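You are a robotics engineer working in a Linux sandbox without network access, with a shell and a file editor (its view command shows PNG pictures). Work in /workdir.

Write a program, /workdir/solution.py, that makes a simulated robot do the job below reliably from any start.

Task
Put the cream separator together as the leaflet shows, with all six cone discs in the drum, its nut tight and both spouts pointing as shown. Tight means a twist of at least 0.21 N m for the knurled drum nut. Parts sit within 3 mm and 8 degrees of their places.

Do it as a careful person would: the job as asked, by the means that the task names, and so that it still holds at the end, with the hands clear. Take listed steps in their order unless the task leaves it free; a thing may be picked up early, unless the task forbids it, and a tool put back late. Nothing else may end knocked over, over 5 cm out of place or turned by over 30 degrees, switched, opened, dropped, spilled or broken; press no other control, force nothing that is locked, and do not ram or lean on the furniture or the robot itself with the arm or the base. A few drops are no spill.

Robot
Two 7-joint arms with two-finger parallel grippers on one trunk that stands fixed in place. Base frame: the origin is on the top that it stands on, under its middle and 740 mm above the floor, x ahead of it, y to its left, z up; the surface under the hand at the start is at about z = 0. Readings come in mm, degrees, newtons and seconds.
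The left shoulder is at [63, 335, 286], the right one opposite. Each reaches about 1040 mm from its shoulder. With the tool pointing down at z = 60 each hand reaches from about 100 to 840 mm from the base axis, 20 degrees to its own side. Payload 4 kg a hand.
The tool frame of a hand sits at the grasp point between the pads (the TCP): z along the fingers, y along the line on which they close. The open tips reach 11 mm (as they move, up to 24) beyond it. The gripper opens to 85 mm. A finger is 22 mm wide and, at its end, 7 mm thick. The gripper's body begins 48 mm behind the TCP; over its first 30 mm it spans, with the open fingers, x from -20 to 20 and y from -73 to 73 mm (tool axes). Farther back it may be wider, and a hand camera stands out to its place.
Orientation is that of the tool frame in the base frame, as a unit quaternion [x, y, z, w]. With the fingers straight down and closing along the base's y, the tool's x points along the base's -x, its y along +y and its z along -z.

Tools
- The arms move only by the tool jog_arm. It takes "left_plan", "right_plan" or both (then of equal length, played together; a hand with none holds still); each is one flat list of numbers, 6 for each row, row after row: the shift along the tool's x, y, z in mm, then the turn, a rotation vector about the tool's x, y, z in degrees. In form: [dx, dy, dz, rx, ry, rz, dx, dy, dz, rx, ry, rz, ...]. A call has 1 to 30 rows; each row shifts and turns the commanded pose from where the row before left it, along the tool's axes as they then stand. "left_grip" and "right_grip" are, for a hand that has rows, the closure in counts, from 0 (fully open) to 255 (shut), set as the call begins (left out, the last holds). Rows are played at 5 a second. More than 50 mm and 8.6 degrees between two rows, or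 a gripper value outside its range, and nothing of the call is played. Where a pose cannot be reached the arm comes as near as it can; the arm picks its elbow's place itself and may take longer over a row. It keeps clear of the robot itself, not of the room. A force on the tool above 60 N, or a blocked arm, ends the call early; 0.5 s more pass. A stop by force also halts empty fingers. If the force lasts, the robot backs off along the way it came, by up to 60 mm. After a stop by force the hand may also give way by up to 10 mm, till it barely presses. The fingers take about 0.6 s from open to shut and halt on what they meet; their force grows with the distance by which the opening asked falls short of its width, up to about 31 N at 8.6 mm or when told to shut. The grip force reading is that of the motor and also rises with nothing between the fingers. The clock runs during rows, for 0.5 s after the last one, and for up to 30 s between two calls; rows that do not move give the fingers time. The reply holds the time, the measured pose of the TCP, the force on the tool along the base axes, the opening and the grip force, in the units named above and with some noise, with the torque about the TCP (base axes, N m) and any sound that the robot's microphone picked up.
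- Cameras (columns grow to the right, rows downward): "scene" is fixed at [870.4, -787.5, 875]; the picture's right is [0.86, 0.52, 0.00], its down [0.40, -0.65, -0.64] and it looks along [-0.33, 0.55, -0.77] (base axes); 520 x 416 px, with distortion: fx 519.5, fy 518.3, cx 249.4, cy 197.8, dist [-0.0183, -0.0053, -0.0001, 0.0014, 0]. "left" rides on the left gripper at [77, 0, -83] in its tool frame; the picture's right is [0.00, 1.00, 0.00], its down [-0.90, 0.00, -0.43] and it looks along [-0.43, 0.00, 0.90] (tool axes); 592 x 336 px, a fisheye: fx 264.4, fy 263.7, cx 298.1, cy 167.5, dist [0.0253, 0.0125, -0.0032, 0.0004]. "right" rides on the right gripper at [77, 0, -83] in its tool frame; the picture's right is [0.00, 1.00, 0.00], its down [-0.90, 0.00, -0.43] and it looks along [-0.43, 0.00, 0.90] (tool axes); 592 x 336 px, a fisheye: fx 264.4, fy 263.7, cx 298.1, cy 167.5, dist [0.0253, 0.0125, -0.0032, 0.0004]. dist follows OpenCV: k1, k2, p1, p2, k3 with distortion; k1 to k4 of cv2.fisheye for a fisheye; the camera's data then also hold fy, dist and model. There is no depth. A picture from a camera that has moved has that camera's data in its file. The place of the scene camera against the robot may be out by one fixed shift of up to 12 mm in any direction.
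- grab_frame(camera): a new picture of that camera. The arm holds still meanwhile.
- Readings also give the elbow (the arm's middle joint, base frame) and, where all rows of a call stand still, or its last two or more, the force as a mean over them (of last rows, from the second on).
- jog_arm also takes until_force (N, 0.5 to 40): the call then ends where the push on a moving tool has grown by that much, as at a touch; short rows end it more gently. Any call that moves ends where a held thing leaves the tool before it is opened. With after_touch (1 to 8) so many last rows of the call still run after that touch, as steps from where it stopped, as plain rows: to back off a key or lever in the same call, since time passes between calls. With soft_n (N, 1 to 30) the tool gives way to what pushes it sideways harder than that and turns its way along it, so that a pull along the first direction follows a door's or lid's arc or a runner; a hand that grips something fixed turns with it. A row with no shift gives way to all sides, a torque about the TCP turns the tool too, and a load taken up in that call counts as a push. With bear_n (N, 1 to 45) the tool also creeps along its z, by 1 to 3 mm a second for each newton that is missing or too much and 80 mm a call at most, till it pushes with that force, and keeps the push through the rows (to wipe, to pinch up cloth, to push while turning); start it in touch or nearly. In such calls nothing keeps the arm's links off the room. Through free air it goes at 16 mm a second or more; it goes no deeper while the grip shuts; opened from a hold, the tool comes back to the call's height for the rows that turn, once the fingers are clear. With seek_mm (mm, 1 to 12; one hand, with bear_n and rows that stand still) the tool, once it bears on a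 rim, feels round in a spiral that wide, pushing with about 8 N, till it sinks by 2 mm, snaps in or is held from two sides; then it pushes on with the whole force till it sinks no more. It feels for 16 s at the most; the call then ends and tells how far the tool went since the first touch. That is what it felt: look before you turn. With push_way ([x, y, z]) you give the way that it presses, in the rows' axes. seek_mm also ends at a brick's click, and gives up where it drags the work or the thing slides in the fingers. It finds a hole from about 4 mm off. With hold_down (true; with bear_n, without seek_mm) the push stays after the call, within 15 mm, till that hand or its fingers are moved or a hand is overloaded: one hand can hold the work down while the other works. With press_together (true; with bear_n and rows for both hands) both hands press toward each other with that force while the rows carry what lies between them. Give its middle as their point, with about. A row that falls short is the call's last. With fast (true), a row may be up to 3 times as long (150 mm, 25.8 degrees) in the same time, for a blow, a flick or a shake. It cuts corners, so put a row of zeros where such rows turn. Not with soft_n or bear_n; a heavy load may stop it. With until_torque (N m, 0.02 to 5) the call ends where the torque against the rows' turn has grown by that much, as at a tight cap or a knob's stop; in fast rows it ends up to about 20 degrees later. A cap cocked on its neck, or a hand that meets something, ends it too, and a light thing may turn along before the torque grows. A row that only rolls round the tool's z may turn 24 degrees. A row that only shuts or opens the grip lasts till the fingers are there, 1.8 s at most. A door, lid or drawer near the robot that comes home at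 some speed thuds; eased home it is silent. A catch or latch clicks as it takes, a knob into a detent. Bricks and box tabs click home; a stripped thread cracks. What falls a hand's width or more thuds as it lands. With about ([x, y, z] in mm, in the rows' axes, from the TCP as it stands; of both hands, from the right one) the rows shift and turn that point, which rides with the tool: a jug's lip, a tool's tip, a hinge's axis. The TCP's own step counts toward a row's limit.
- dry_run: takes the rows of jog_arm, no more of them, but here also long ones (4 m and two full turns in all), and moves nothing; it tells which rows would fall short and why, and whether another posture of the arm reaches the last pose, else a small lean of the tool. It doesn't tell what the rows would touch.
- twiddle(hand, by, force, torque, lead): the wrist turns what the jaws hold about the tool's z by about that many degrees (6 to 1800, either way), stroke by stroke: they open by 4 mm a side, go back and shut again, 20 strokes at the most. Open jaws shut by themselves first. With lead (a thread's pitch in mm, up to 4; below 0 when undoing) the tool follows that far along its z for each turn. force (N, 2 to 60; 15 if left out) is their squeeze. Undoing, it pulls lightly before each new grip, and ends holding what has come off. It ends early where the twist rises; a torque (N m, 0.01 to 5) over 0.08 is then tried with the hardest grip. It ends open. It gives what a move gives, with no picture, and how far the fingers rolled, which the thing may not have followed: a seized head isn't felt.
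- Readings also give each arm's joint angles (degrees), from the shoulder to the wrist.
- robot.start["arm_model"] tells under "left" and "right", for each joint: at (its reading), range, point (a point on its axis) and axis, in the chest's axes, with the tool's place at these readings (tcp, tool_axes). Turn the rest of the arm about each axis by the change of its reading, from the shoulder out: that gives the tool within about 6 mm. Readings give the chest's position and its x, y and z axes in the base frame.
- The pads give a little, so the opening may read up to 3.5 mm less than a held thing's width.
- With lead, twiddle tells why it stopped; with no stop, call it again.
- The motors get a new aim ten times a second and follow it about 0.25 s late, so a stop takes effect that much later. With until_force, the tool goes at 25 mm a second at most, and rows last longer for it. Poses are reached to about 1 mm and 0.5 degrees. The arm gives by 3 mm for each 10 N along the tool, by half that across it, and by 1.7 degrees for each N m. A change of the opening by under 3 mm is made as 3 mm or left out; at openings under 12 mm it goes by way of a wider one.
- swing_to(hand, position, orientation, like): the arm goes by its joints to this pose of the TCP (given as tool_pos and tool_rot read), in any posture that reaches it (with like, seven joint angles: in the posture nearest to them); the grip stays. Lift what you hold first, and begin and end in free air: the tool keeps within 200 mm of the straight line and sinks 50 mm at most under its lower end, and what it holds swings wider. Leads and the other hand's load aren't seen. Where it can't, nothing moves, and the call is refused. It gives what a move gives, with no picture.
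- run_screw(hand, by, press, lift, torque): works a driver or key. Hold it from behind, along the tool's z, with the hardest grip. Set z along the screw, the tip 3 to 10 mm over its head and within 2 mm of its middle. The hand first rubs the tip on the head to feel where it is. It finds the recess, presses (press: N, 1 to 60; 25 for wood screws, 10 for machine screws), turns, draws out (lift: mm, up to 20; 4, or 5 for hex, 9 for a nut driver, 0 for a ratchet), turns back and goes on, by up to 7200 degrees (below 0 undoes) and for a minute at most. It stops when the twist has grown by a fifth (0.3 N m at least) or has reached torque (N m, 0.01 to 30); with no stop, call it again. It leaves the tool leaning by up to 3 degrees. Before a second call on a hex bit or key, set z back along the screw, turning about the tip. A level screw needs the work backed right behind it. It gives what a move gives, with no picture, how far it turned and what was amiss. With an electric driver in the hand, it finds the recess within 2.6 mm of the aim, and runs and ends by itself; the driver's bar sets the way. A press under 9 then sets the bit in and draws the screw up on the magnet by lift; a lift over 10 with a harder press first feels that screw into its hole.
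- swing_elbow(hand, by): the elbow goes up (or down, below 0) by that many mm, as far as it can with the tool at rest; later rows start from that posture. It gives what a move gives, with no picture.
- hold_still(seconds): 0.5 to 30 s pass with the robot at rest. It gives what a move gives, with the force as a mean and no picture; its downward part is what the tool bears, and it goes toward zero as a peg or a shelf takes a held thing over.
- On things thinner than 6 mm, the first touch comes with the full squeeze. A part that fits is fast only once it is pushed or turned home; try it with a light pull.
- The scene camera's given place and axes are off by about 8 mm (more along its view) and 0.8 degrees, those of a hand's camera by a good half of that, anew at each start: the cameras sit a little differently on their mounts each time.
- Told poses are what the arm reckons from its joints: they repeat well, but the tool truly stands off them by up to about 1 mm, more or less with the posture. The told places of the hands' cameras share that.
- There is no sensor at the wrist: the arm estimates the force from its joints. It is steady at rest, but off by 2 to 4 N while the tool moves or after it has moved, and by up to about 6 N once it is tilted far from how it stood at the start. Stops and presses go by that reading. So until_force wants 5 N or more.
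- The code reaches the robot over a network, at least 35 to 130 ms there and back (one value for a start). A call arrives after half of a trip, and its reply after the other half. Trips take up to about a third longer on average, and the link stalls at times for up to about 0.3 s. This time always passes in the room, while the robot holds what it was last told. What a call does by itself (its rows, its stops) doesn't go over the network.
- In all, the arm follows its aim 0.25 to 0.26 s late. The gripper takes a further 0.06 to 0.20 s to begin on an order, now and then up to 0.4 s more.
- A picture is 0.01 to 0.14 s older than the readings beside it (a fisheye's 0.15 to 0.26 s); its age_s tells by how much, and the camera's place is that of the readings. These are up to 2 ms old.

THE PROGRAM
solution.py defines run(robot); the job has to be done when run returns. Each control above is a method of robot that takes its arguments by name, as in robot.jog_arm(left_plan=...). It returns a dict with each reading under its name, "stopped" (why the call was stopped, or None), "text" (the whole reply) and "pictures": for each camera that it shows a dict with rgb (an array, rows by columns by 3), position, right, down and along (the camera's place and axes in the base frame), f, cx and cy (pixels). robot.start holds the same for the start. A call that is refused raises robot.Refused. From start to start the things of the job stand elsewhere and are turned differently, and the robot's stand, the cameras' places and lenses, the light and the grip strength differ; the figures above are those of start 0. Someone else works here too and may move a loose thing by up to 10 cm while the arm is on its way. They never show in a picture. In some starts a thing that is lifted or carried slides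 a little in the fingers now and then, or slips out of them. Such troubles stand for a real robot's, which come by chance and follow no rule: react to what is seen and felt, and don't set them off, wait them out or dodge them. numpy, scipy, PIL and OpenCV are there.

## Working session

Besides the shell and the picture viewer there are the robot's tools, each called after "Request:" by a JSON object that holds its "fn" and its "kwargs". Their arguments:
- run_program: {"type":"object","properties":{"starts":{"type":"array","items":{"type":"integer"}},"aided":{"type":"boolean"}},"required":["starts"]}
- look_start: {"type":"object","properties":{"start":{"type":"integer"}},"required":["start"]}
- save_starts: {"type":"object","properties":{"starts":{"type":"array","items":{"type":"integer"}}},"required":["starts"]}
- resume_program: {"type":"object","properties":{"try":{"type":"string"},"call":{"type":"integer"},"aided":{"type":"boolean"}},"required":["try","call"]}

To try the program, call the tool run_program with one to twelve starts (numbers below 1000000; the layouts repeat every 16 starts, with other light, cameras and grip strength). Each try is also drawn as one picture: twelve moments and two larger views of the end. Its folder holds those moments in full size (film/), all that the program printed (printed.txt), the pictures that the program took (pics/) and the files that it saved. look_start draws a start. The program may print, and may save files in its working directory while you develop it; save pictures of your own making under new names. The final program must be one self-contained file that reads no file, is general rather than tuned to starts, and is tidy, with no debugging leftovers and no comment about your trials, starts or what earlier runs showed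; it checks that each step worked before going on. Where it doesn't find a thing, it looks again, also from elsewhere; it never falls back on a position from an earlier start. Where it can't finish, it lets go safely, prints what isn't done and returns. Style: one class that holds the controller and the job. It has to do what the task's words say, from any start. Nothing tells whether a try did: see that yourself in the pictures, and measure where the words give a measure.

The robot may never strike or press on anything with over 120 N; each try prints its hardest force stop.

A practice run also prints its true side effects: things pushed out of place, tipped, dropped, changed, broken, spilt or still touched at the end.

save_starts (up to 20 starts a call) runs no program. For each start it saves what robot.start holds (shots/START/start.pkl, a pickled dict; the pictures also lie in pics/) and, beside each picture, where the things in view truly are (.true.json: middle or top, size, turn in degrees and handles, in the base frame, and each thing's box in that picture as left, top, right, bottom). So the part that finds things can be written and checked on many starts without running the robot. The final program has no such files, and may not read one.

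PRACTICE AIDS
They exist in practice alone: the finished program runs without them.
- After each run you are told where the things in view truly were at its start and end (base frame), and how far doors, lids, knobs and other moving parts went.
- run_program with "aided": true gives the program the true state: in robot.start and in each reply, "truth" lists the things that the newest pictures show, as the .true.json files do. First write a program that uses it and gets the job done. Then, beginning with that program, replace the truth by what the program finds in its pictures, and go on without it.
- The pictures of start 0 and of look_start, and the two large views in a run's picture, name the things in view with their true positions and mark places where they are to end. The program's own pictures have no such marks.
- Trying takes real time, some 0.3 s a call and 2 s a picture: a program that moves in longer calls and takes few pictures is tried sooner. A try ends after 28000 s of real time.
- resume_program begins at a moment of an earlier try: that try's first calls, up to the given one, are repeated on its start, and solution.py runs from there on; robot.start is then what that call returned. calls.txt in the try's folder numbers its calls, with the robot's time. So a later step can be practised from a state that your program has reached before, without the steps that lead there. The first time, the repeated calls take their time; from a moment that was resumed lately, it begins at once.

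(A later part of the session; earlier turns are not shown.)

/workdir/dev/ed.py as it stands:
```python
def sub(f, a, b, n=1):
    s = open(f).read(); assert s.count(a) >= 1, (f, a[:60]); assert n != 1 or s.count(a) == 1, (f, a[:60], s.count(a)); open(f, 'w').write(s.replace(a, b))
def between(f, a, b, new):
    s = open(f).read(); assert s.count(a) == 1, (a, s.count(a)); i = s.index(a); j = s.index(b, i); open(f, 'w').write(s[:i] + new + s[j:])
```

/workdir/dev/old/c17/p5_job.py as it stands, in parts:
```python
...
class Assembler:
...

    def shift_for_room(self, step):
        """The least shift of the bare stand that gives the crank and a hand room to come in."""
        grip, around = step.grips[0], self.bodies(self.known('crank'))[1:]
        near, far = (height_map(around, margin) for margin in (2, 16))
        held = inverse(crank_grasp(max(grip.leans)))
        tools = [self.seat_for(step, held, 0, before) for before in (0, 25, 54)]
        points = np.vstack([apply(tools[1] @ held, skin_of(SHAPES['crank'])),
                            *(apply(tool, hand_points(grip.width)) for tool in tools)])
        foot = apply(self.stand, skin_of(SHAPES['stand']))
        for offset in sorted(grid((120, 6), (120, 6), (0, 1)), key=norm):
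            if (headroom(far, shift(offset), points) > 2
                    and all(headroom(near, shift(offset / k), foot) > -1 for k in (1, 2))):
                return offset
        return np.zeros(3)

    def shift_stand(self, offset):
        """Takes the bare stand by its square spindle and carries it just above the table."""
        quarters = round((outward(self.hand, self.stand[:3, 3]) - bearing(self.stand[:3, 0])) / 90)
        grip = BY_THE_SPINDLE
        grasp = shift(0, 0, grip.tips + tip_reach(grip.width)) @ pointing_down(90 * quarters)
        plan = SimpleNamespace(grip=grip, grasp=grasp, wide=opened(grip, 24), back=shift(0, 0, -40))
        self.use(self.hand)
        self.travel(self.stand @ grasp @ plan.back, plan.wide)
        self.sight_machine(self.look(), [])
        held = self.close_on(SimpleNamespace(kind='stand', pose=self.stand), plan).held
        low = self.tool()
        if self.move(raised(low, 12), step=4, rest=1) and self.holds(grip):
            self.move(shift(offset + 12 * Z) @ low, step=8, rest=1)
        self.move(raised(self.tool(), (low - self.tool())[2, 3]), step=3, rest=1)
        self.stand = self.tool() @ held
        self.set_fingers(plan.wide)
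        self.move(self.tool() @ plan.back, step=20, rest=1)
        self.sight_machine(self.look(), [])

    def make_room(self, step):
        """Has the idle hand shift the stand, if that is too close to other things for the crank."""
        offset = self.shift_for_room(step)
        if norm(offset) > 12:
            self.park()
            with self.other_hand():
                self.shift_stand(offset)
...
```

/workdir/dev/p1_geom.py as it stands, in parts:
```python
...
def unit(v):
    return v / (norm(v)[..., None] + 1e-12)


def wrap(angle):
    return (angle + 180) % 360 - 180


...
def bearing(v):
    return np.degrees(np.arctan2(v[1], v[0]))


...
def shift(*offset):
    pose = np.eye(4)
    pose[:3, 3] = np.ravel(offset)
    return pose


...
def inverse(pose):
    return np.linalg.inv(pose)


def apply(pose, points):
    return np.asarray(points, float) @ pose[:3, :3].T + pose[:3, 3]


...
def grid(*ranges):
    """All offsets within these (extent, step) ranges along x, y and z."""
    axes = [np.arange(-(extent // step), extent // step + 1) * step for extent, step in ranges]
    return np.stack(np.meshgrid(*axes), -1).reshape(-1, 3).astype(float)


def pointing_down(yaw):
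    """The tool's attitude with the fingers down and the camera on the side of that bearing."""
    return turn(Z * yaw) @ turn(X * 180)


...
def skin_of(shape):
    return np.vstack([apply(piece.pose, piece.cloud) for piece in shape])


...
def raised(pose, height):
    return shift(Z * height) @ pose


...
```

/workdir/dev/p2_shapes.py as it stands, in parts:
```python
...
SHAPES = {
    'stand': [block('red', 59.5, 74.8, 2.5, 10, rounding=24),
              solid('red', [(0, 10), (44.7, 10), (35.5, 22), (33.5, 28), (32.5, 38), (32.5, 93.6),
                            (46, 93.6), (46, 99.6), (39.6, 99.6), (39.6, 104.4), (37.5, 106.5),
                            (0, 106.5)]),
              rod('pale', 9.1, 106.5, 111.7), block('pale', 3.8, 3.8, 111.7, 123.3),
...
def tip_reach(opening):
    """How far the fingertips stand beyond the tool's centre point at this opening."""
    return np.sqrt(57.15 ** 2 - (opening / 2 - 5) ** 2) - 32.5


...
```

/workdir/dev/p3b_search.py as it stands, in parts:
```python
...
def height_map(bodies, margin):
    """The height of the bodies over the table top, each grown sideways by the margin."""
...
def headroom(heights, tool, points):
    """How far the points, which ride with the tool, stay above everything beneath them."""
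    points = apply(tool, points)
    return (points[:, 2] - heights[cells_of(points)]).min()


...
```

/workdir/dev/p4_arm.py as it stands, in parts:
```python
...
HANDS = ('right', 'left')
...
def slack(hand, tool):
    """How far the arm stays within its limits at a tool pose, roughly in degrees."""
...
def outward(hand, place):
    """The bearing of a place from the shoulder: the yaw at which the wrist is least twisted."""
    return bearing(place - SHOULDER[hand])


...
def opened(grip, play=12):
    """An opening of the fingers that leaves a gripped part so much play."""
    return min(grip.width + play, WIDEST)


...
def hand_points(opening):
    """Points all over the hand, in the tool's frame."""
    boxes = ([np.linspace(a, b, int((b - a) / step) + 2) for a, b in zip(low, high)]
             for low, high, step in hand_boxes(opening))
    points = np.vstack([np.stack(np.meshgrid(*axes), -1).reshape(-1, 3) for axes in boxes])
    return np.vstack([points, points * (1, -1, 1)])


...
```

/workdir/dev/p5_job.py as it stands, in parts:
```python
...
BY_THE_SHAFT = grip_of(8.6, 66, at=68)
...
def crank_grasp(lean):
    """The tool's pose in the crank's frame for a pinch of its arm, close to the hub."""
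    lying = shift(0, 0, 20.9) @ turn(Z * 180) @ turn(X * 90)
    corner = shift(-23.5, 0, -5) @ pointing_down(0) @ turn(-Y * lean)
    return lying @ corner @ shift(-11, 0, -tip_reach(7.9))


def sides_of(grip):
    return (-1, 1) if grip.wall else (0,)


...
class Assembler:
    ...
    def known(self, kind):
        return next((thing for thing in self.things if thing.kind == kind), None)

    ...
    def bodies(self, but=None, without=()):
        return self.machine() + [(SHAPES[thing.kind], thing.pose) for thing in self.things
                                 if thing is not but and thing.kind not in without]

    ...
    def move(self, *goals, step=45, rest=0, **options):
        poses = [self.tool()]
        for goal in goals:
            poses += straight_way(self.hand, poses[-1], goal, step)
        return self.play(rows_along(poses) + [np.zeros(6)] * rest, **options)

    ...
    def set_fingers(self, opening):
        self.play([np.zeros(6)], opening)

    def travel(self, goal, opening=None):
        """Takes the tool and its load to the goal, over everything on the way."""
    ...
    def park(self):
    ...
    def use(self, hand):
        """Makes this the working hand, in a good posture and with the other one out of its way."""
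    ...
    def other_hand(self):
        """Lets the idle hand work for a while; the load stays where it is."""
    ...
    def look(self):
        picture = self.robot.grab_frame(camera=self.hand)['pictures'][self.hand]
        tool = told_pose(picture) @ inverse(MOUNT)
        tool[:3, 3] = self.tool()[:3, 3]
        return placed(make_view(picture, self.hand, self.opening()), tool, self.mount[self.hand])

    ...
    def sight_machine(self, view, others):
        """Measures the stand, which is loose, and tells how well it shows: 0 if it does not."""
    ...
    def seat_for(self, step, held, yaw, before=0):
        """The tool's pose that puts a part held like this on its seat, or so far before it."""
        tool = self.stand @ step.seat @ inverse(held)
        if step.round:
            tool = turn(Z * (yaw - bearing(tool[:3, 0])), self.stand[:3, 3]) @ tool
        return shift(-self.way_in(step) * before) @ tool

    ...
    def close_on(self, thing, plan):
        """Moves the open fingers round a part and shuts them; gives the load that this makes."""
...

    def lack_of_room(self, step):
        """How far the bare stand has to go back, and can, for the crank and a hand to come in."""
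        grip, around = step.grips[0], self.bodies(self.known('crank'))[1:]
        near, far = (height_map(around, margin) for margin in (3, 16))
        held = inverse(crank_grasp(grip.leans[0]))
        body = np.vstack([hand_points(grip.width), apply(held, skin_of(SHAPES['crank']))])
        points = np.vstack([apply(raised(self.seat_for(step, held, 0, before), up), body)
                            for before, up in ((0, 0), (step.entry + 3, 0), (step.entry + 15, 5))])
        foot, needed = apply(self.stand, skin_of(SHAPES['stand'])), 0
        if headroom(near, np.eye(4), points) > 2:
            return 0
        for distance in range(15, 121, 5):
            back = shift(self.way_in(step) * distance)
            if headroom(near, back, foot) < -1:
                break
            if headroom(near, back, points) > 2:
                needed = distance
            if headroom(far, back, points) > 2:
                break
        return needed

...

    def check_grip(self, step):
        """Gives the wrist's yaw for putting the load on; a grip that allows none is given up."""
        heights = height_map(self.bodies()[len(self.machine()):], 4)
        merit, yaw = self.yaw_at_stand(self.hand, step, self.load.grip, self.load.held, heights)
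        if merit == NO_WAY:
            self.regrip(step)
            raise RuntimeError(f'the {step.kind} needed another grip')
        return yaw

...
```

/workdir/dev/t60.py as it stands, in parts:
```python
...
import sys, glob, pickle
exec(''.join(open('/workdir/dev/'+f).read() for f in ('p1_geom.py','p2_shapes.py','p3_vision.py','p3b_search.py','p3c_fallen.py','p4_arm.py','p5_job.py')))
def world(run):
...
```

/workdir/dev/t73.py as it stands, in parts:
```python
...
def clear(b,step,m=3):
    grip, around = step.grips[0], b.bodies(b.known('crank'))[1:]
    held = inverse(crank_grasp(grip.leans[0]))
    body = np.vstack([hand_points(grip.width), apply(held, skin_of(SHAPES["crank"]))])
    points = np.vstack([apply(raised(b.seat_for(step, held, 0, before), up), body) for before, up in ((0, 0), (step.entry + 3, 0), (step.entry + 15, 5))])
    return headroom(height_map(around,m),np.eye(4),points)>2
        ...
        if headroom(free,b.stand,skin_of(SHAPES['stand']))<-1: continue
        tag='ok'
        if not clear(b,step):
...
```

```bash
cd /workdir/dev; export OMP_NUM_THREADS=1 OPENBLAS_NUM_THREADS=1
python3 - <<'E'
from ed import *
between('p5_job.py','    def lack_of_room(self, step):','    def check_grip(','''    def shift_for_room(self, step):
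        """How the bare stand has to be slid, if at all, for the crank and a hand to come in."""
        grip, around = step.grips[0], self.bodies(self.known('crank'))[1:]
        held = inverse(crank_grasp(grip.leans[0]))
        body = np.vstack([hand_points(grip.width), apply(held, skin_of(SHAPES['crank']))])
        tools = [raised(self.seat_for(step, held, 0, before), up)
                 for before, up in ((0, 0), (step.entry + 3, 0), (step.entry + 15, 5))]
        table, foot = height_map(self.bodies()[1:], 2), apply(self.stand, skin_of(SHAPES['stand']))

        def has_room(offset, heights, ease):
            return any(all(slack(hand, shift(offset) @ tool) > ease
                           and headroom(heights, shift(offset) @ tool, body) > 2 for tool in tools)
                       for hand in ([self.hand] if self.load else HANDS))

        def is_free(offset):
            return all(headroom(table, shift(way), foot) > -1
                       for way in np.linspace(4 * unit(offset), offset, 12))

        near, far = (height_map(around, margin) for margin in (3, 12))
        offsets = sorted(grid((120, 8), (120, 8), (0, 1)), key=norm)
        for heights, ease in [] if has_room(0 * Z, near, 0) else [(far, 6), (near, 0)]:
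            for offset in offsets:
                if has_room(offset, heights, ease) and is_free(offset):
                    return offset
        return 0 * Z

    def slide_stand(self, offset):
        """Slides the bare stand, holding it by its shaft: pushed any higher it would tip."""
        grip = BY_THE_SHAFT
        plan = SimpleNamespace(grip=grip, grasp=shaft_grasp(self.hand, self.stand),
                               wide=opened(grip, 18), back=shift(0, 0, -70))
        self.use(self.hand)
        self.travel(self.stand @ plan.grasp @ plan.back, plan.wide)
        self.sight_machine(self.look(), [])
        held = self.close_on(SimpleNamespace(kind='stand', pose=self.stand), plan).held
        self.move(shift(offset) @ self.tool(), step=5, until_force=25)
        self.stand = shift((self.tool() @ held - self.stand)[:3, 3] * (1, 1, 0)) @ self.stand
        self.set_fingers(plan.wide)
        self.move(self.tool() @ plan.back, step=20, rest=1)
        self.sight_machine(self.look(), [])

    def make_room(self, step):
        """Has the idle hand slide the stand, if that is too close to other things for the crank."""
        offset = self.shift_for_room(step)
        if offset.any():
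            self.park()
            with self.other_hand():
                self.slide_stand(offset)
                self.park()
            raise RuntimeError('the stand needed more room')

''')
sub('p5_job.py','''def sides_of(grip):''','''def shaft_grasp(hand, stand):
    """The tool's pose in the stand's frame for a pinch of its shaft."""
    grip, yaw = BY_THE_SHAFT, wrap(outward(hand, stand[:3, 3]) - bearing(stand[:3, 0]))
    tool = shift(grip.at, 0, grip.tips + tip_reach(grip.width))
    return tool @ pointing_down(180 * (abs(yaw) > 90))


def sides_of(grip):''')
s=open('t73.py').read()
a=s.index("        tag='ok'"); b=s.index("        bad=[]")
s=s[:a]+'''        tag='ok'; b.hand='left'; b.load=1; t=time.time(); o=b.shift_for_room(step); b.load=None; t=time.time()-t
        if o.any():
            sl={h:round(min(slack(h,shift(k)@b.stand@shaft_grasp(h,b.stand)@shift(0,0,-up)) for k in (0*o,o) for up in (0,70))) for h in HANDS}
            room=headroom(height_map(b.bodies()[1:],3),b.stand@shaft_grasp('right',b.stand),hand_points(27))
            tag=f'{o[0]:.0f},{o[1]:.0f}'
            if sl['right']<3 or room<2 or t>3: print(lay,d[:2].round(),tag,sl,round(room),round(t,1))
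            b.stand=shift(o)@b.stand
        if not clear(b,step): tag='STUCK'
'''+s[b:]
open('t73.py','w').write(s)
E
python3 t73.py 0 12 > /tmp/a0.txt 2>&1 & python3 t73.py 1 12 > /tmp/a1.txt 2>&1; wait; cat /tmp/a0.txt /tmp/a1.txt
```

```text
layout 0 [ 527. -189.] ['0,-72', '-24,-80', '0,-56', '0,-80', '0,-96', '0,-80', '-8,-64', '0,-72', '0,-88', '0,-96', '0,-56', '0,-80']
layout 2 [ 520. -186.] ['-8,-72', '0,-64', '0,-88', '16,0', '40,-40', '40,-40', '8,-40', '8,-64', '0,-88', '-8,-48', '24,0', '0,-48']
layout 4 [520. -86.] ['16,0', '40,-40', '0,-72', '40,0', '64,0', '0,-48', '48,0', '0,-96', '48,0', '24,-8', '0,-72', '0,-48']
layout 6 [ 521. -182.] ['ok', '0,-40', '0,-16', '0,-24', '0,-80', '0,-64', '0,-64', 'ok', '24,-40', '0,-32', '0,-16', '0,-64']
layout 8 [ 536. -186.] ['0,-72', '0,-64', 'ok', '0,-48', '-24,-40', '0,-64', '0,-32', 'ok', '0,-24', '16,0', '-16,0', 'ok']
layout 10 [521. -86.] ['48,0', '-8,-32', '-24,-40', '0,-64', '-8,-40', '-24,-32', '8,-32', '0,-24', '-16,-24', '0,-16', '24,-8', 'ok']
12 [-1. 98.] 8,-96 {'right': 1, 'left': 35} 57 0.1
12 [52. 41.] -40,-40 {'right': 2, 'left': 41} 67 0.1
12 [59. 67.] -40,-64 {'right': -9, 'left': 42} 67 0.1
12 [54. 62.] -32,-56 {'right': -5, 'left': 42} 67 0.1
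12 [43. 79.] -16,-72 {'right': -7, 'left': 41} 67 0.1
12 [17. 96.] 0,-88 {'right': -4, 'left': 37} 57 0.1
layout 12 [528.  14.] ['8,-96', '0,-56', '48,-56', '-40,-40', '16,-56', '48,-48', '-40,-64', '-32,-56', '-16,-72', '72,0', '0,-88', '40,-88']
layout 14 [ 520. -137.] ['48,-8', '32,-32', '-24,-72', 'ok', '64,-8', '-8,-40', '0,-56', '48,-8', '0,-80', '0,-64', '40,-40', '40,-8']
layout 1 [550. -84.] ['24,0', '0,-64', 'ok', '0,-72', '0,-64', '0,-56', '32,0', 'ok', 'ok', 'ok', 'ok', '16,0']
layout 3 [ 510. -191.] ['ok', 'ok', '32,0', '32,-32', '40,-16', '24,-56', '16,-40', '56,0', '8,-24', '16,-48', '0,-64', '48,-24']
layout 5 [510. -90.] ['48,0', '0,-24', '24,-32', '72,-40', '40,-48', '40,0', '0,-96', '56,0', '0,-64', '8,-64', '64,-32', '0,-72']
layout 7 [523. -86.] ['48,-64', 'ok', '40,-40', '24,-48', '96,8', 'ok', '8,-32', 'ok', '104,-16', '72,0', 'ok', '48,-32']
layout 9 [ 517. -184.] ['ok', '32,0', 'ok', 'ok', '8,-64', '0,-72', '0,-72', 'ok', 'ok', '32,-48', '64,0', '0,-40']
layout 11 [519. -86.] ['0,-56', 'ok', '0,-80', '0,-32', '16,-64', '-8,-72', '32,0', '16,-72', '0,-96', '32,-24', '16,-32', 'ok']
13 [43. 68.] -16,-80 ['FLOAT']
layout 13 [ 520. -187.] ['ok', '0,-96', '0,-96', '0,-88', 'ok', '8,-56', '-16,-80', 'ok', '0,-88', '0,-64', '24,-80', '40,-72']
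layout 15 [530. -88.] ['0,-56', '48,-40', '0,-16', '0,-56', '48,0', '0,-96', '48,-32', '8,-72', '0,-104', '0,-96', '0,-40', '16,-56']
```

```bash
cd /workdir/dev; ls; cat e25.py; cat build.sh; cat r_all.py; wc -l p*.py
```

```text
base.py
build.sh
cam.py
drops.py
e1.py
e10.py
e11.py
e12.py
e13.py
e14.py
e15.py
e16.py
e17.py
e18.py
e19.py
e2.py
e20.py
e21.py
e22.py
e23.py
e24.py
e25.py
e3.py
e4.py
e5.py
e6.py
e7.py
e8.py
e9.py
ed.py
fitgeo.py
g_crank.py
g_drum.py
g_left.py
g_plinth.py
g_rest.py
g_stand.py
hunts.pkl
hunts.py
hunts2.pkl
lab.py
lg.sh
lh.sh
mock.py
mock2.py
mont.py
mount4_l.npy
mount4_r.npy
mounts.pkl
offcal.py
old
ov.py
p1_geom.py
p2_shapes.py
p3_vision.py
p3b_search.py
p3c_fallen.py
p4_arm.py
p5_job.py
pc.py
prof.py
pt.py
pv.py
r_all.py
r_res.py
r_res2.py
r_res3.py
res.sh
same.py
same.sh
sv.py
t1.py
t10.py
t11.py
t12.py
t13.py
t14.py
t15.py
t16.py
t17.py
t2.py
t20.py
t21.py
t22.py
t23.py
t24.py
t25.py
t26.py
t27.py
t28.py
t29.py
t3.py
t30.py
t31.py
t32.py
t33.py
t34.py
t35.py
t36.py
t37.py
t38.py
t39.py
t4.py
t40.py
t41.py
t5.py
t50.py
t51.py
t52.py
t53.py
t54.py
t55.py
t56.py
t6.py
t60.py
t61.py
t62.py
t63.py
t64.py
t65.py
t66.py
t67.py
t68.py
t69.py
t7.py
t70.py
t71.py
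t72.py
t73.py
t8.py
t9.py
tb.py
tidy1.py
tidy2.py
world0.pkl
world1.pkl
world11.pkl
world12.pkl
world15.pkl
world2.pkl
world3.pkl
world4.pkl
world5.pkl
world6.pkl
world7.pkl
world9.pkl
wv.py
x_base.py
x_debug.py
class Moved(Dev):
    def survey(s):
        super().survey()
        near, foot = height_map(s.bodies()[1:], 5), apply(s.stand, skin_of(SHAPES['stand']))
        D = [d for d in range(30, 101, 5) if all(headroom(near, shift(k * s.stand[:3, 0]), foot) > -1 for k in range(0, d + 1, 5))]
        if not D: print('  no free place'); return
        d = D[-1] if s.rng.uniform() < 0.6 else s.rng.choice(D[len(D) // 2:])
        old = s.stand; print('  INJECT', s.mode, d)
        s.slide_stand(-d); s.park(); print('  slid', (s.stand - old)[:3, 3], bearing(s.stand[:3, 0]) - bearing(old[:3, 0]))
        if s.mode == 'surprise': s.stand, s.axis = old, old[:3, 3]
        s.snap('injected')
    def play(s, rows, opening=None, **o):
        r = super().play(rows, opening, **o)
        if s.verbose: s.show(f'row F {s.state[s.hand + "_force"]} T {s.state[s.hand + "_wrist_torque"]}')
        return r
    verbose = False
    def slide_stand(s, d):
        s.verbose = True
        try: super().slide_stand(d)
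        finally: s.verbose = False
    def make_room(s, step):
        print('  room', s.lack_of_room(step)); super().make_room(step)
def run(robot):
    b = Moved(Spy(robot))
    b.rng = np.random.default_rng(int(abs(robot.start['right_joint angles'][0] * 1000 + robot.start['pictures']['scene']['f'] * 100)))
    u = b.rng.uniform()
    b.mode = 'surprise' if u < 0.7 else 'leave'
    print(b.mode)
    LEAFLET[:] = [LEAFLET[k] for k in (0, 1)]
    guarded(b.run, b)
#!/bin/bash
cd /workdir/dev; cat p1_geom.py p2_shapes.py p3_vision.py p3b_search.py p3c_fallen.py p4_arm.py p5_job.py "$@" > ../solution.py; python3 -c "import ast;ast.parse(open('../solution.py').read())"
def run(robot):
    b = Dev(Spy(robot)); guarded(b.run, b)
   237 p1_geom.py
    79 p2_shapes.py
   178 p3_vision.py
   301 p3b_search.py
   106 p3c_fallen.py
   167 p4_arm.py
  1414 p5_job.py
     8 pc.py
    35 prof.py
    15 pt.py
    33 pv.py
  2573 total
```

```bash
cd /workdir/dev; cat p5_job.py
```

```text
# ---------------------------------------------------------------------------------- the job

def grip_of(width, tips, leans=(0,), wall=0, slant=0, spacing=15, to_seat=True, awkward=0, swivel=3,
            press=0, at=0):
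    """A way to grip a part: the width between the fingers, and the height of their tips on it.

    leans: by how much the hand may lean. wall, slant: the radius and slope of a pinched wall.
    spacing: the angle between grasps. to_seat: whether the fingers have room at the seat.
    swivel: by how much a picture may find the part turned between the pads.
    press: by how much the tips may press on the top that the part lies on.
    at: how far along the part's x the gripped piece stands.
    """
    return SimpleNamespace(**locals())


def rescue_grip(width, height, **more):
    """A grip from any side on a fallen part, at this height on it."""
    return grip_of(width, height, **{'leans': range(-170, 181, 10), 'to_seat': False, **more})


def step_of(kind, height, entry, *grips, yaw=None, drop=0, proud=0, leeway=2.5):
    """One step of the leaflet, in which a part goes on from above.

    height: that of its seat on the stand. entry: how far above that it meets what guides it.
    yaw: its turn against the stand, if that matters. drop: how far above its seat it is let go.
    proud: how far above its seat it stays till it is screwed down.
    leeway: how far from its seat it may seem to be afterwards.
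    """
    return SimpleNamespace(
        kind=kind, seat=shift(0, 0, height) @ turn(Z * (yaw or 0)), way=-Z, entry=entry,
        grips=grips, round=yaw is None, drop=drop, proud=proud, leeway=leeway)


LEANS = (0, 8, -8, 16, -16, 24, -24)
LEAFLET = [
    changed(step_of('crank', 0, 32, grip_of(7.9, 21, (28, 22, 34)), yaw=0),
            seat=shift(50, 0, 74.4) @ turn(Y * 90), way=-X),
    step_of('drum bottom', 111.7, 12, grip_of(16, 57, LEANS)),
    step_of('sealing ring', 127.7, 68, grip_of(56, -8, spacing=30), grip_of(56, -4, awkward=8),
            grip_of(56, -0.5, awkward=16, press=2.5), drop=9.5, leeway=1.9),
    *(step_of('cone disc', 132 + 4.55 * k, 63 - 4.55 * k, grip_of(48, -3),
              grip_of(48, -1, awkward=16, press=3), drop=max(5 - 4 * k, 1.5), leeway=4)
      for k in range(6)),
    step_of('drum hood', 131.7, 63, grip_of(58.2, 10, LEANS[:5])),
    step_of('drum nut', 181, 14, grip_of(28.2, 2, (0, 11, -11, 22, -22, 33, -33), spacing=5),
            proud=8.1),
    step_of('skim milk spout', 99.6, 95, grip_of(79.4, 62.5),
            grip_of(8.9, 54, LEANS, wall=39.2, to_seat=False), yaw=230),
    step_of('cream spout', 161.6, 33, grip_of(8.9, 29, LEANS[:5], wall=39.2),
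            grip_of(79.4, 36.5, awkward=8), yaw=310),
    step_of('float chamber', 197.6, 6, grip_of(8.9, 24, LEANS, wall=39.2),
            grip_of(79.4, 36.5, awkward=8)),
    step_of('float', 209.3, 31, grip_of(11.4, 15, LEANS)),
    step_of('milk tank', 233.6, 6, grip_of(5.5, 60, LEANS[:5], wall=69.4, slant=6.3)),
    step_of('tap', 245.3, 18, grip_of(21.6, 77, LEANS, swivel=0.1), leeway=2),
]
BY_THE_SHAFT = grip_of(8.6, 66, at=68)
BY_THE_SKIRT = rescue_grip(5, 3.5, wall=41.6)
BY_THE_LIP = rescue_grip(8.9, 35, wall=39.2)
BY_BOTH_ENDS = rescue_grip(41.6, 20.8, wall=31, slant=90)
RESCUE_GRIPS = {
    'crank': [rescue_grip(21.4, 54, at=54)],
    'drum bottom': [rescue_grip(58, 12), rescue_grip(16, 44)],
    'cone disc': [rescue_grip(48, 0.9)],
    'drum hood': [rescue_grip(58.2, 14)],
    'drum nut': [rescue_grip(28.2, 8, leans=range(-50, 51, 5), to_seat=True),
                 rescue_grip(28.2, 6, leans=range(-90, 91, 10))],
    'skim milk spout': [rescue_grip(67.6, 33.8, wall=31, slant=90), rescue_grip(8.9, 61, wall=39.2),
                        rescue_grip(5, 7, wall=41.6)],
    'cream spout': [BY_BOTH_ENDS, BY_THE_LIP, BY_THE_SKIRT],
    'float chamber': [BY_BOTH_ENDS, BY_THE_LIP, BY_THE_SKIRT],
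    'float': [rescue_grip(44, 6.5), rescue_grip(11.4, 21)],
    'milk tank': [rescue_grip(5.5, 75, wall=71.1, slant=6.3), BY_THE_SKIRT],
    'tap': [rescue_grip(21.6, 84, leans=range(-55, 56, 5), to_seat=True),
            *(rescue_grip(9.4, height) for height in (52, 36, 26, 16)), rescue_grip(21.6, 84)],
}
LOOSE_PARTS = ('skim milk spout', 'cream spout', 'milk tank', 'float chamber', 'crank', 'float',
               'drum hood', 'drum bottom', 'drum nut')
STACKED = ('skim milk spout', 'cream spout', 'float chamber', 'milk tank')
TOURS = [[*(('left', 610, y, 0) for y in (80, 250, 420)),
          *(('right', 610, y, 0) for y in (-600, -430, -260, -90))],
         [('right', 500, -200, -90), ('right', 500, -330, 90), ('right', 500, -520, 90),
          ('left', 500, 150, 90), ('left', 500, 330, -90)]]
DOUBTFUL, SURE, CLEAR = 0.3, 0.46, 0.6  # scores of a fit to a picture
TOLL = 0.007  # what a fit loses for each mm that it lies from where it is expected
NO_WAY = -100  # the merit of a grip with which a part cannot be put on
DRUM_RADIUS = 29
NUT_PITCH, NUT_STROKE, NUT_TORQUE = 1.5, 260, 0.3
DRAG = 60  # how far a part is drawn out of a corner
OVER_THE_STAND = 120  # how far above its seat the crank clears the whole stand
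TAP_ROCKS = 4  # seconds for which the tap may rock in its socket
STEEPEST = 50  # the hand's greatest lean over the table
MEETING = np.array([420, 0, 450])  # where one hand passes a part to the other
SECOND_AIMS = np.array([(0, 0), (0, 0), (1.3, 0), (-1.3, 0), (0, 1.1), (0, -1.1), (2.7, 0),
                        (-2.7, 0), (1.8, 1.5), (-1.8, -1.5), (1.8, -1.5), (-1.8, 1.5), (4.1, 0),
                        (-4.1, 0)])


def crank_grasp(lean):
    """The tool's pose in the crank's frame for a pinch of its arm, close to the hub."""
    lying = shift(0, 0, 20.9) @ turn(Z * 180) @ turn(X * 90)
    corner = shift(-23.5, 0, -5) @ pointing_down(0) @ turn(-Y * lean)
    return lying @ corner @ shift(-11, 0, -tip_reach(7.9))


def shaft_grasp(hand, stand):
    """The tool's pose in the stand's frame for a pinch of its shaft."""
    grip, yaw = BY_THE_SHAFT, wrap(outward(hand, stand[:3, 3]) - bearing(stand[:3, 0]))
    tool = shift(grip.at, 0, grip.tips + tip_reach(grip.width))
    return tool @ pointing_down(180 * (abs(yaw) > 90))


def sides_of(grip):
    return (-1, 1) if grip.wall else (0,)


def pinch_of(grip, side, height):
    """The pose, in a part's frame, of fingertips that point down on it at this height."""
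    return shift(0, side * grip.wall, height) @ turn(-X * side * grip.slant) @ pointing_down(0)


def grasps(step):
    """The ways to hold a part that stands: each a grip, the tool's pose and the direction from
    which the hand comes, both in the part's frame, and how awkward it is."""
    for grip in step.grips:
        behind = shift(0, 0, -tip_reach(grip.width))
        for lean in grip.leans:
            if step.kind == 'crank':
                yield grip, crank_grasp(lean), Y, abs(lean - grip.leans[0])
                continue
            aside = np.sign(lean) * min(abs(lean) / 3, 4)
            tips = grip.tips + (11 - abs(aside)) * np.sin(np.radians(abs(lean)))
            for side, spin in itertools.product(sides_of(grip), range(-165, 195, grip.spacing)):
                pipe_hidden, pipe_in_the_way = abs(spin) > 105, side and abs(spin + 90 * side) < 40
                if step.round or not (pipe_hidden or pipe_in_the_way):
                    pinch = turn(Z * spin) @ pinch_of(grip, side, tips) @ turn(Y * lean)
                    yield grip, pinch @ shift(aside, 0, 0) @ behind, Z, abs(lean) + grip.awkward


def rescue_grasps(kind, pose):
    """The ways to take a fallen part from above, just to get it off the table."""
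    skin = skin_of(SHAPES[kind])[::3]
    for rank, grip in enumerate(RESCUE_GRIPS.get(kind, ())):
        spins = [shift(grip.at, 0, 0) @ turn(Z * spin) for spin in range(0, 360, 15)]
        for side, lean in itertools.product(sides_of(grip), grip.leans):
            pinch = pinch_of(grip, side, grip.tips) @ turn(Y * lean)
            for spin, aside, depth in itertools.product(spins, (-5, 0, 5), (3, 7)):
                grasp = spin @ pinch @ shift(aside, 0, depth - tip_reach(grip.width))
                _, closing, along = (pose @ grasp)[2, :3]
                if along < -0.64 and abs(closing) < 0.3:
                    points = apply(inverse(grasp), skin)
                    if not any(fouls(opened(grip, play), points) for play in (3, 9, 18)):
                        askew = lean_of(pose @ grasp) / 3 + 10 * abs(closing) + abs(aside)
                        yield grip, grasp, -grasp[:3, 2], 30 + 6 * rank + askew - depth


def stood_back(hand, tool):
    """A tool pose, drawn back from a meeting of the hands and toward the hand's own side."""
    return shift(0, SIDE[hand] * 80, 0) @ tool @ shift(0, 0, -80)


def meeting_poses(kind, tools):
    """Poses of a part at which both hands, at these tool poses on it, come from their own sides."""
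    across = tools['right'][:3, 2] - tools['left'][:3, 2]
    centred = turn(swing(unit(across), Y)) @ shift(-(tools['right'] + tools['left'])[:3, 3] / 2)
    weight_at = middle_of(kind, np.eye(4))
    for roll, pitch in itertools.product((0, 20, -20), range(0, 360, 15)):
        pose = shift(MEETING) @ turn(X * roll) @ turn(Y * pitch) @ centred
        hands = [(hand, pose @ tool) for hand, tool in tools.items()]
        if all(tool[2, 2] < 0.1 for _, tool in hands):
            ease = min(min(slack(hand, tool), slack(hand, stood_back(hand, tool)),
                           (115 - twist(hand, tool)) / 2, 20) for hand, tool in hands)
            lever = sum(abs(np.cross(apply(pose, weight_at) - tool[:3, 3], Z) @ tool[:3, 1])
                        for _, tool in hands)
            if ease > 0:
                yield pose, ease - lever / 8 - abs(roll) / 10


def ways_to_leave(load):
    """Attitudes in which a held part can be left on the table, and whether it is meant to lie so.

    Where the hand can't lean far enough for that, the part is left to topple.
    """
    if load.kind == 'tap':
        lying = [turn(X * 85) @ turn(Z * spin) for spin in range(0, 360, 10)]
        yield resting('tap', min(lying, key=lambda pose: lean_of(pose @ inverse(load.held)))), False
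    meant = turn(X * 90 * (load.kind == 'crank'))
    lean = swing(-Z, (meant @ inverse(load.held))[:3, 2])
    for limit in (45, 0):
        excess = max(norm(lean) - limit, 0)
        yield resting(load.kind, turn(-unit(lean) * excess) @ meant), not excess


def misfit(step, pose):
    """How far a part, in the stand's frame, is from its seat in mm; 1.6 degrees count as one."""
    skin, off = skin_of(SHAPES[step.kind]), inverse(step.seat) @ pose
    middle = (skin.min(0) + skin.max(0)) / 2
    angle = tilt_of(off) if step.round else norm(rotation_vector(off))
    return max(norm(apply(off, middle) - middle), angle / 1.6)


class Assembler:
    """Drives both arms and puts the separator together."""

    def __init__(self, robot):
        self.robot, self.state = robot, robot.start
        self.mount = dict.fromkeys(HANDS, MOUNT)
        self.offset = dict.fromkeys(HANDS, np.zeros(3))
        self.hand = 'left'
        self.stand = None
        self.axis = np.zeros(3)
        self.things = []
        self.fitted = []
        self.load = None
        self.released = None
        self.lost = None
        self.tried = []

    # ------------------------------------------------------------------ what is known

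    def tool(self, hand=None):
        hand = hand or self.hand
        pose = shift(self.state[f'{hand}_tool_pos'] + self.offset[hand])
        pose[:3, :3] = Rotation.from_quat(self.state[f'{hand}_tool_rot']).as_matrix()
        return pose

    def opening(self):
        return self.state[f'{self.hand}_opening']

    def sag(self):
        """How far the elbow is below its highest place."""
        return elbow_for(self.hand, self.tool())[0][2] - self.state[f'{self.hand}_elbow'][2]

    def holds(self, grip):
        return max(grip.width - 5, 1.2) < self.opening() < grip.width + (4.5 if grip.wall else 2.5)

    def carries(self):
        return self.holds(self.load.grip) and not self.load.gone

    def known(self, kind):
        return next((thing for thing in self.things if thing.kind == kind), None)

    def remember(self, kind, pose):
        self.things.append(SimpleNamespace(kind=kind, pose=pose, fallen=False))

    def forget(self, thing):
        self.things = [other for other in self.things if other is not thing]

    def lose(self, pose, release=None):
        """Notes about where the current part was lost, and how it would be held on its seat."""
        self.lost, self.released = SimpleNamespace(place=pose[:3, 3], release=release), None

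    def machine(self):
        """The stand and the parts that are on it, as bodies."""
        if self.stand is None:
            return []
        return [(SHAPES['stand'], self.stand),
                *((SHAPES[part.kind], self.stand @ part.seat) for part in self.fitted)]

    def bodies(self, but=None, without=()):
        return self.machine() + [(SHAPES[thing.kind], thing.pose) for thing in self.things
                                 if thing is not but and thing.kind not in without]

    def drift(self):
        """How far the machine seems to be from where the bare stand was last seen.

        Seen from above it is mostly the top of a stack, and each joint in that has play.
        """
        return (self.stand[:3, 3] - self.axis) * (1, 1, 0)

    def current_step(self):
        return LEAFLET[min(len(self.fitted), len(LEAFLET) - 1)]

    def obstacles(self, margin):
        """The height map to keep above; a part that was let go or lost may be on its seat."""
        step, bodies = self.current_step(), self.bodies()
        if self.released or self.lost:
            bodies.append((SHAPES[step.kind], raised(self.stand @ step.seat, step.proud + 6)))
        return height_map(bodies, margin)

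    def tops(self):
        """The flat bodies that a part can stand on."""
        boards = [(SHAPES[thing.kind], thing.pose) for thing in self.things if thing.kind in BOARDS]
        return boards + [(shape[:1], pose) for shape, pose in self.machine()[:1]]

    def ground(self):
        return cv2.morphologyEx(height_map(self.tops(), 0), cv2.MORPH_CLOSE, np.ones((3, 3)))

    def heap(self):
        """The height map of all that a fallen part can lie on."""
        return height_map(self.bodies(without=['leaflet']), 0)

    # ------------------------------------------------------------------ moving

    def play(self, rows, opening=None, **options):
        """Plays the rows; tells whether they ran to their end."""
        if opening is not None:
            counts = round((WIDEST - opening) / MM_PER_COUNT)
            options[f'{self.hand}_grip'] = int(np.clip(counts, 0, 255))
        for first in range(0, len(rows), 30):
            options[f'{self.hand}_plan'] = np.ravel(rows[first:first + 30]).tolist()
            self.state = self.robot.jog_arm(**options)
            if self.load and 'left the tool' in (self.state['stopped'] or ''):
< truncated lines 306-1101 >
...f has_room(offset, heights, ease):
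            return any(all(slack(hand, shift(offset) @ tool) > ease
                           and headroom(heights, shift(offset) @ tool, body) > 2 for tool in tools)
                       for hand in ([self.hand] if self.load else HANDS))

        def is_free(offset):
            return all(headroom(table, shift(way), foot) > -1
                       for way in np.linspace(4 * unit(offset), offset, 12))

        near, far = (height_map(around, margin) for margin in (3, 12))
        offsets = sorted(grid((120, 8), (120, 8), (0, 1)), key=norm)
        for heights, ease in [] if has_room(0 * Z, near, 0) else [(far, 6), (near, 0)]:
            for offset in offsets:
                if has_room(offset, heights, ease) and is_free(offset):
                    return offset
        return 0 * Z

    def slide_stand(self, offset):
        """Slides the bare stand, holding it by its shaft: pushed any higher it would tip."""
        grip = BY_THE_SHAFT
        plan = SimpleNamespace(grip=grip, grasp=shaft_grasp(self.hand, self.stand),
                               wide=opened(grip, 18), back=shift(0, 0, -70))
        self.use(self.hand)
        self.travel(self.stand @ plan.grasp @ plan.back, plan.wide)
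        self.sight_machine(self.look(), [])
        held = self.close_on(SimpleNamespace(kind='stand', pose=self.stand), plan).held
        self.move(shift(offset) @ self.tool(), step=5, until_force=25)
        self.stand = shift((self.tool() @ held - self.stand)[:3, 3] * (1, 1, 0)) @ self.stand
        self.set_fingers(plan.wide)
        self.move(self.tool() @ plan.back, step=20, rest=1)
        self.sight_machine(self.look(), [])

    def make_room(self, step):
        """Has the idle hand slide the stand, if that is too close to other things for the crank."""
        offset = self.shift_for_room(step)
        if offset.any():
            self.park()
            with self.other_hand():
                self.slide_stand(offset)
                self.park()
            raise RuntimeError('the stand needed more room')

    def check_grip(self, step):
        """Gives the wrist's yaw for putting the load on; a grip that allows none is given up."""
        heights = height_map(self.bodies()[len(self.machine()):], 4)
        merit, yaw = self.yaw_at_stand(self.hand, step, self.load.grip, self.load.held, heights)
        if merit == NO_WAY:
            self.regrip(step)
            raise RuntimeError(f'the {step.kind} needed another grip')
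        return yaw

    def lower_crank(self, goal):
        """Brings the crank down beside the stand by touch, as the hand hides what is below."""
        if self.is_parked():
            self.travel(upright(goal))
        if np.abs(goal - self.tool()).max() > 15:
            self.travel(raised(goal, OVER_THE_STAND))
        if self.push(goal, -Z, 10) > 4:
            self.move(raised(goal, OVER_THE_STAND), step=20)
            self.find_machine()
            raise RuntimeError('the crank met something on its way down')

    def line_up(self, step, aside):
        """Brings the load just before its guide; gives the tool's pose with the load seated.

        aside: an offset across the way in, along the camera's view and square to it.
        """
        yaw = self.check_grip(step)

        def ready(before=step.entry + 7):
            tool = self.seat_for(step, self.load.held, yaw, before)
            square = unit(np.cross(self.way_in(step), (tool @ MOUNT)[:3, 2]))
            return shift(aside[0] * np.cross(square, self.way_in(step)) + aside[1] * square) @ tool

        if step.kind == 'crank':
            # The force reading jumps where the arm turns back, so each push gets a run-up.
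            self.lower_crank(raised(ready(step.entry + 15), 5))
        elif np.abs(ready() - self.tool()).max() > 6:
            self.travel(ready(step.entry + 15))
        for _ in range(4):
            before = ready()
            self.sight_both(step)
            if step.kind == 'crank':
                self.check_grip(step)
            self.settle(ready())
            if gap([KNUCKLE], before, ready()) < 2.5:
                break
        return ready(0)

    def put_on(self, step):
        """Lines the load up and slides it home, again if it catches; then lets go of it."""
        way = self.way_in(step)
        for aside in SECOND_AIMS * (2 if step.kind == 'tap' else 1):
            seated = self.line_up(step, aside)
            goal = shift(-way * (step.drop or -1.5)) @ seated
            short = self.push(goal, way, 5 if step.kind == 'crank' else 7)
            if not self.carries():
                raise RuntimeError(f'the {step.kind} left the fingers')
            if step.kind == 'crank' and 4 < short < 12:
                short = self.push(shift(way * short) @ self.tool(), way, 5)
            if step.kind == 'drum bottom' and 7 < short < 14:
                short = self.find_socket(goal)
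            if short < step.proud + 5:
                if step.kind in STACKED:
                    to_axis = -unit(self.drift()) * min(norm(self.drift()), 2)
                    self.settle(shift(to_axis + (short + 0.5) * Z) @ goal)
                self.released = SimpleNamespace(load=self.load, hand=self.hand, tool=self.tool())
                self.let_go()
                self.move(self.drawn_back(step, self.tool()), step=25, rest=1)
                return
            self.move(shift(-way * (step.entry + 7)) @ seated, step=10, rest=1)
        raise RuntimeError(f'the {step.kind} does not go home')

    def drawn_back(self, step, tool):
        """The tool's pose with the open fingers clear of a part that they have put on."""
        return tool @ shift(0, 0, -45) if step.kind == 'crank' else raised(tool, 45)

    def find_socket(self, goal):
        """Turns the drum bottom on the spindle till its square socket drops over it."""
        axis, start = self.stand[:3, 3], self.tool()
        sense = max((1, -1), key=lambda s: slack(self.hand, turn(Z * s * 90, axis) @ start))
        for _ in range(10):
            tool = self.tool()
            self.bear_down(5, rows_along([turn(Z * sense * 2 * k, axis) @ tool for k in range(6)]))
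            if (self.tool() - goal)[2, 3] < 8:
                break
        return self.push(raised(self.tool(), (goal - self.tool())[2, 3]), -Z, 7)

    def tighten(self, step):
        """Takes the nut squarely, runs it down in long strokes and tightens it to the torque."""
        grip, square, *_ = next(grasps(step))
        wide, advance = grip.width + 12, NUT_PITCH * NUT_STROKE / 360

        def hold(hand, height, turned=NUT_STROKE / 2):
            yaw = outward(hand, self.stand[:3, 3]) + turned
            return self.seat_for(step, inverse(square), yaw, height + 2)

        self.use(self.handiest({hand: hold(hand, 45) for hand in HANDS}))
        self.travel(hold(self.hand, 45), wide)
        proud = min((self.sight_seated(step, step.proud) - step.seat)[2, 3], step.proud)
        self.move(hold(self.hand, 45), hold(self.hand, proud), step=15, rest=1, opening=wide)
        for height in np.arange(proud, 0.3, -advance):
            self.settle(hold(self.hand, height))
            self.set_fingers(0)
            turning = self.bear_down(4, rolls(NUT_STROKE), until_torque=0.5)
            self.set_fingers(wide)
            if not turning:
                break
            self.play(rolls(-NUT_STROKE))
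        stops = 0
        for _ in range(5):
            self.settle(hold(self.hand, 0, 40))
            self.state = self.robot.twiddle(hand=self.hand, by=360, lead=NUT_PITCH,
                                            torque=NUT_TORQUE)
            stops += 'rose to the torque' in (self.state['stopped'] or '')
            if stops == 2:
                self.move(raised(self.tool(), 45), rest=1)
                return
        raise RuntimeError('the drum nut does not come tight')

    def stand_upright(self, step, pose):
        """Rights the tap, which has play in its socket: the fingers close along its lean."""
        grip, square, *_ = next(grasps(step))
        proud, wide = max((pose - self.stand @ step.seat)[2, 3], 0), grip.width + 34

        def hold(hand, height):
            middle = outward(hand, self.stand[:3, 3])
            turned = wrap(2 * (bearing(pose[:3, 2]) + 90 - middle)) / 2
            return self.seat_for(step, inverse(square), middle + turned, height)

        self.use(self.handiest({hand: hold(hand, 45) for hand in HANDS}))
        self.travel(hold(self.hand, proud + 45), wide)
        self.push(hold(self.hand, proud), -Z, 7)
        self.settle(hold(self.hand, proud))
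        if proud > 3:
            self.set_fingers(0)
            self.push(hold(self.hand, -1), -Z, 7)
        self.play([np.zeros(6)] * 8, grip.width + 2.5)
        self.set_fingers(wide)
        self.move(hold(self.hand, 45), step=25, rest=1)

    def centre_ring(self, step, pose):
        """Pushes the ring flush with the drum bottom's rim, with the side of the shut fingers.

        They rise as they push, which lifts a ring that hangs over the rim.
        """
        seat = (self.stand @ step.seat)[:3, 3]
        off = (pose[:3, 3] - seat) * (1, 1, 0)
        clear = norm(off) + 6

        def beside(hand, distance, height):
            middle = outward(hand, seat)
            yaw = middle + wrap(2 * (bearing(off) - middle)) / 2
            tips = seat + (DRUM_RADIUS + 11 + distance) * unit(off) + height * Z
            return shift(tips + tip_reach(0) * Z) @ pointing_down(yaw)

        self.use(self.handiest({hand: beside(hand, clear, -5) for hand in HANDS}))
        self.travel(beside(self.hand, clear, 40), 0)
        self.push(beside(self.hand, clear, -17), -Z, 7)
        self.push(beside(self.hand, -2, -3), -unit(off), 7)
        self.move(beside(self.hand, clear, -3), beside(self.hand, clear, 40), step=20)
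        self.park()

    def correct(self, step, pose):
        """Presses down a disc, which was dropped into place, or takes any other part off again."""
        load, tool, way = self.released.load, self.released.tool, self.way_in(step)
        point, opening = Z * load.grip.tips, opened(load.grip)
        tool = shift(apply(pose, point) - apply(tool @ load.held, point)) @ tool
        self.use(self.released.hand)
        if gap([KNUCKLE], self.tool(), self.drawn_back(step, tool)) > 30:
            self.travel(self.drawn_back(step, tool))
        narrow = load.grip.width - 8
        self.move(self.drawn_back(step, tool), opening=narrow if step.drop else opening)
        self.push(tool, tool[:3, 2], 7)
        if not step.drop:
            self.set_fingers(0)
        if step.drop or not self.holds(load.grip):
            self.set_fingers(opening)
            self.move(self.drawn_back(step, self.tool()), step=25, rest=1)
            return
        load.held, load.gone, load.unseen = inverse(self.tool()) @ pose, False, 0
        self.load, self.released = load, None
        self.move(shift(-way * (step.entry + 7)) @ self.tool(), step=10, rest=1)

    # ------------------------------------------------------------------ the steps

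    def fit(self, step):
        """Does one step of the leaflet, or what is left of it, and checks it."""
        if self.lost:
            self.retrieve(step)
        if not self.released:
            if step.kind == 'crank':
                self.make_room(step)
            if not self.load:
                self.pick(step)
            self.put_on(step)
        if step.proud:
            self.tighten(step)
        if step.kind == 'tap':
            self.state = self.robot.hold_still(seconds=TAP_ROCKS)
        pose = self.sight_seated(step)
        off = misfit(step, inverse(self.stand) @ pose)
        if off > step.leeway + self.released.load.leniency:
            self.released.load.leniency += 0.1 if step.kind in ('sealing ring', 'tap') else 0.3
            if step.kind == 'tap':
                self.stand_upright(step, pose)
            elif step.kind == 'sealing ring':
                self.centre_ring(step, pose)
            elif not step.proud:
                self.correct(step, pose)
            raise RuntimeError(f'the {step.kind} was not quite in its place')
        if off > step.leeway:
            print(f'The {step.kind} seems to sit {off:.1f} mm off its place.')
        self.released, self.tried = None, []
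        turned = bearing((inverse(self.stand @ step.seat) @ pose)[:3, 0])
        self.fitted.append(SimpleNamespace(kind=step.kind, seat=step.seat @ turn(Z * turned)))

    def recover(self, attempt):
        """After a mishap: opens fingers that lost their load, or doubts how a part lies."""
        step, load, tool = self.current_step(), self.load, self.tool()
        thing = None if load or self.released or self.lost else self.known(step.kind)
        self.clear_other_hand()
        if load and not self.carries():
            seated = self.seat_for(step, load.held, bearing(tool[:3, 0]))
            release = SimpleNamespace(load=load, hand=self.hand, tool=seated)
            can_seat = load.grip.to_seat and slack(self.hand, seated) > 0
            self.lose(tool @ load.held, release if can_seat else None)
            self.let_go()
            self.move(within_reach(self.hand, self.drawn_back(step, tool), 12), step=25, rest=1)
        elif load and load.unseen > 2:
            self.set_down(step)
        elif thing and self.tried and attempt % (2 if thing.fallen else 4) == 0:
            self.mislay(thing)
        self.use(self.hand)

    def persist(self, action, tries):
        """Does something, and begins it anew after each mishap."""
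        for attempt in range(tries):
            try:
                if attempt:
                    self.recover(attempt)
                return action()
            except (RuntimeError, ValueError, self.robot.Refused) as trouble:
                print(f'Trying again: {trouble}.')
        raise LookupError('this step failed too often')

    def withdraw(self):
        """Puts down what is still held, and takes both hands away from the machine."""
        self.clear_other_hand()
        if self.load:
            self.set_down(self.current_step(), for_good=True)
        self.park()

    def assemble(self):
        for step in LEAFLET[len(self.fitted):]:
            tries = 20 if step.kind == 'sealing ring' else 14
            self.persist(functools.partial(self.fit, step), tries)

    def run(self):
        try:
            self.persist(self.survey, 4)
            self.assemble()
        except LookupError as trouble:
            print(f'Giving up: {trouble}.')
        try:
            self.persist(self.withdraw, 3)
        except LookupError as trouble:
            print(f'The hands are not clear: {trouble}.')
        undone = [step.kind for step in LEAFLET[len(self.fitted):]]
        print(f'Not fitted: {", ".join(undone)}.' if undone else 'The separator is put together.')


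def run(robot):
    Assembler(robot).run()
```

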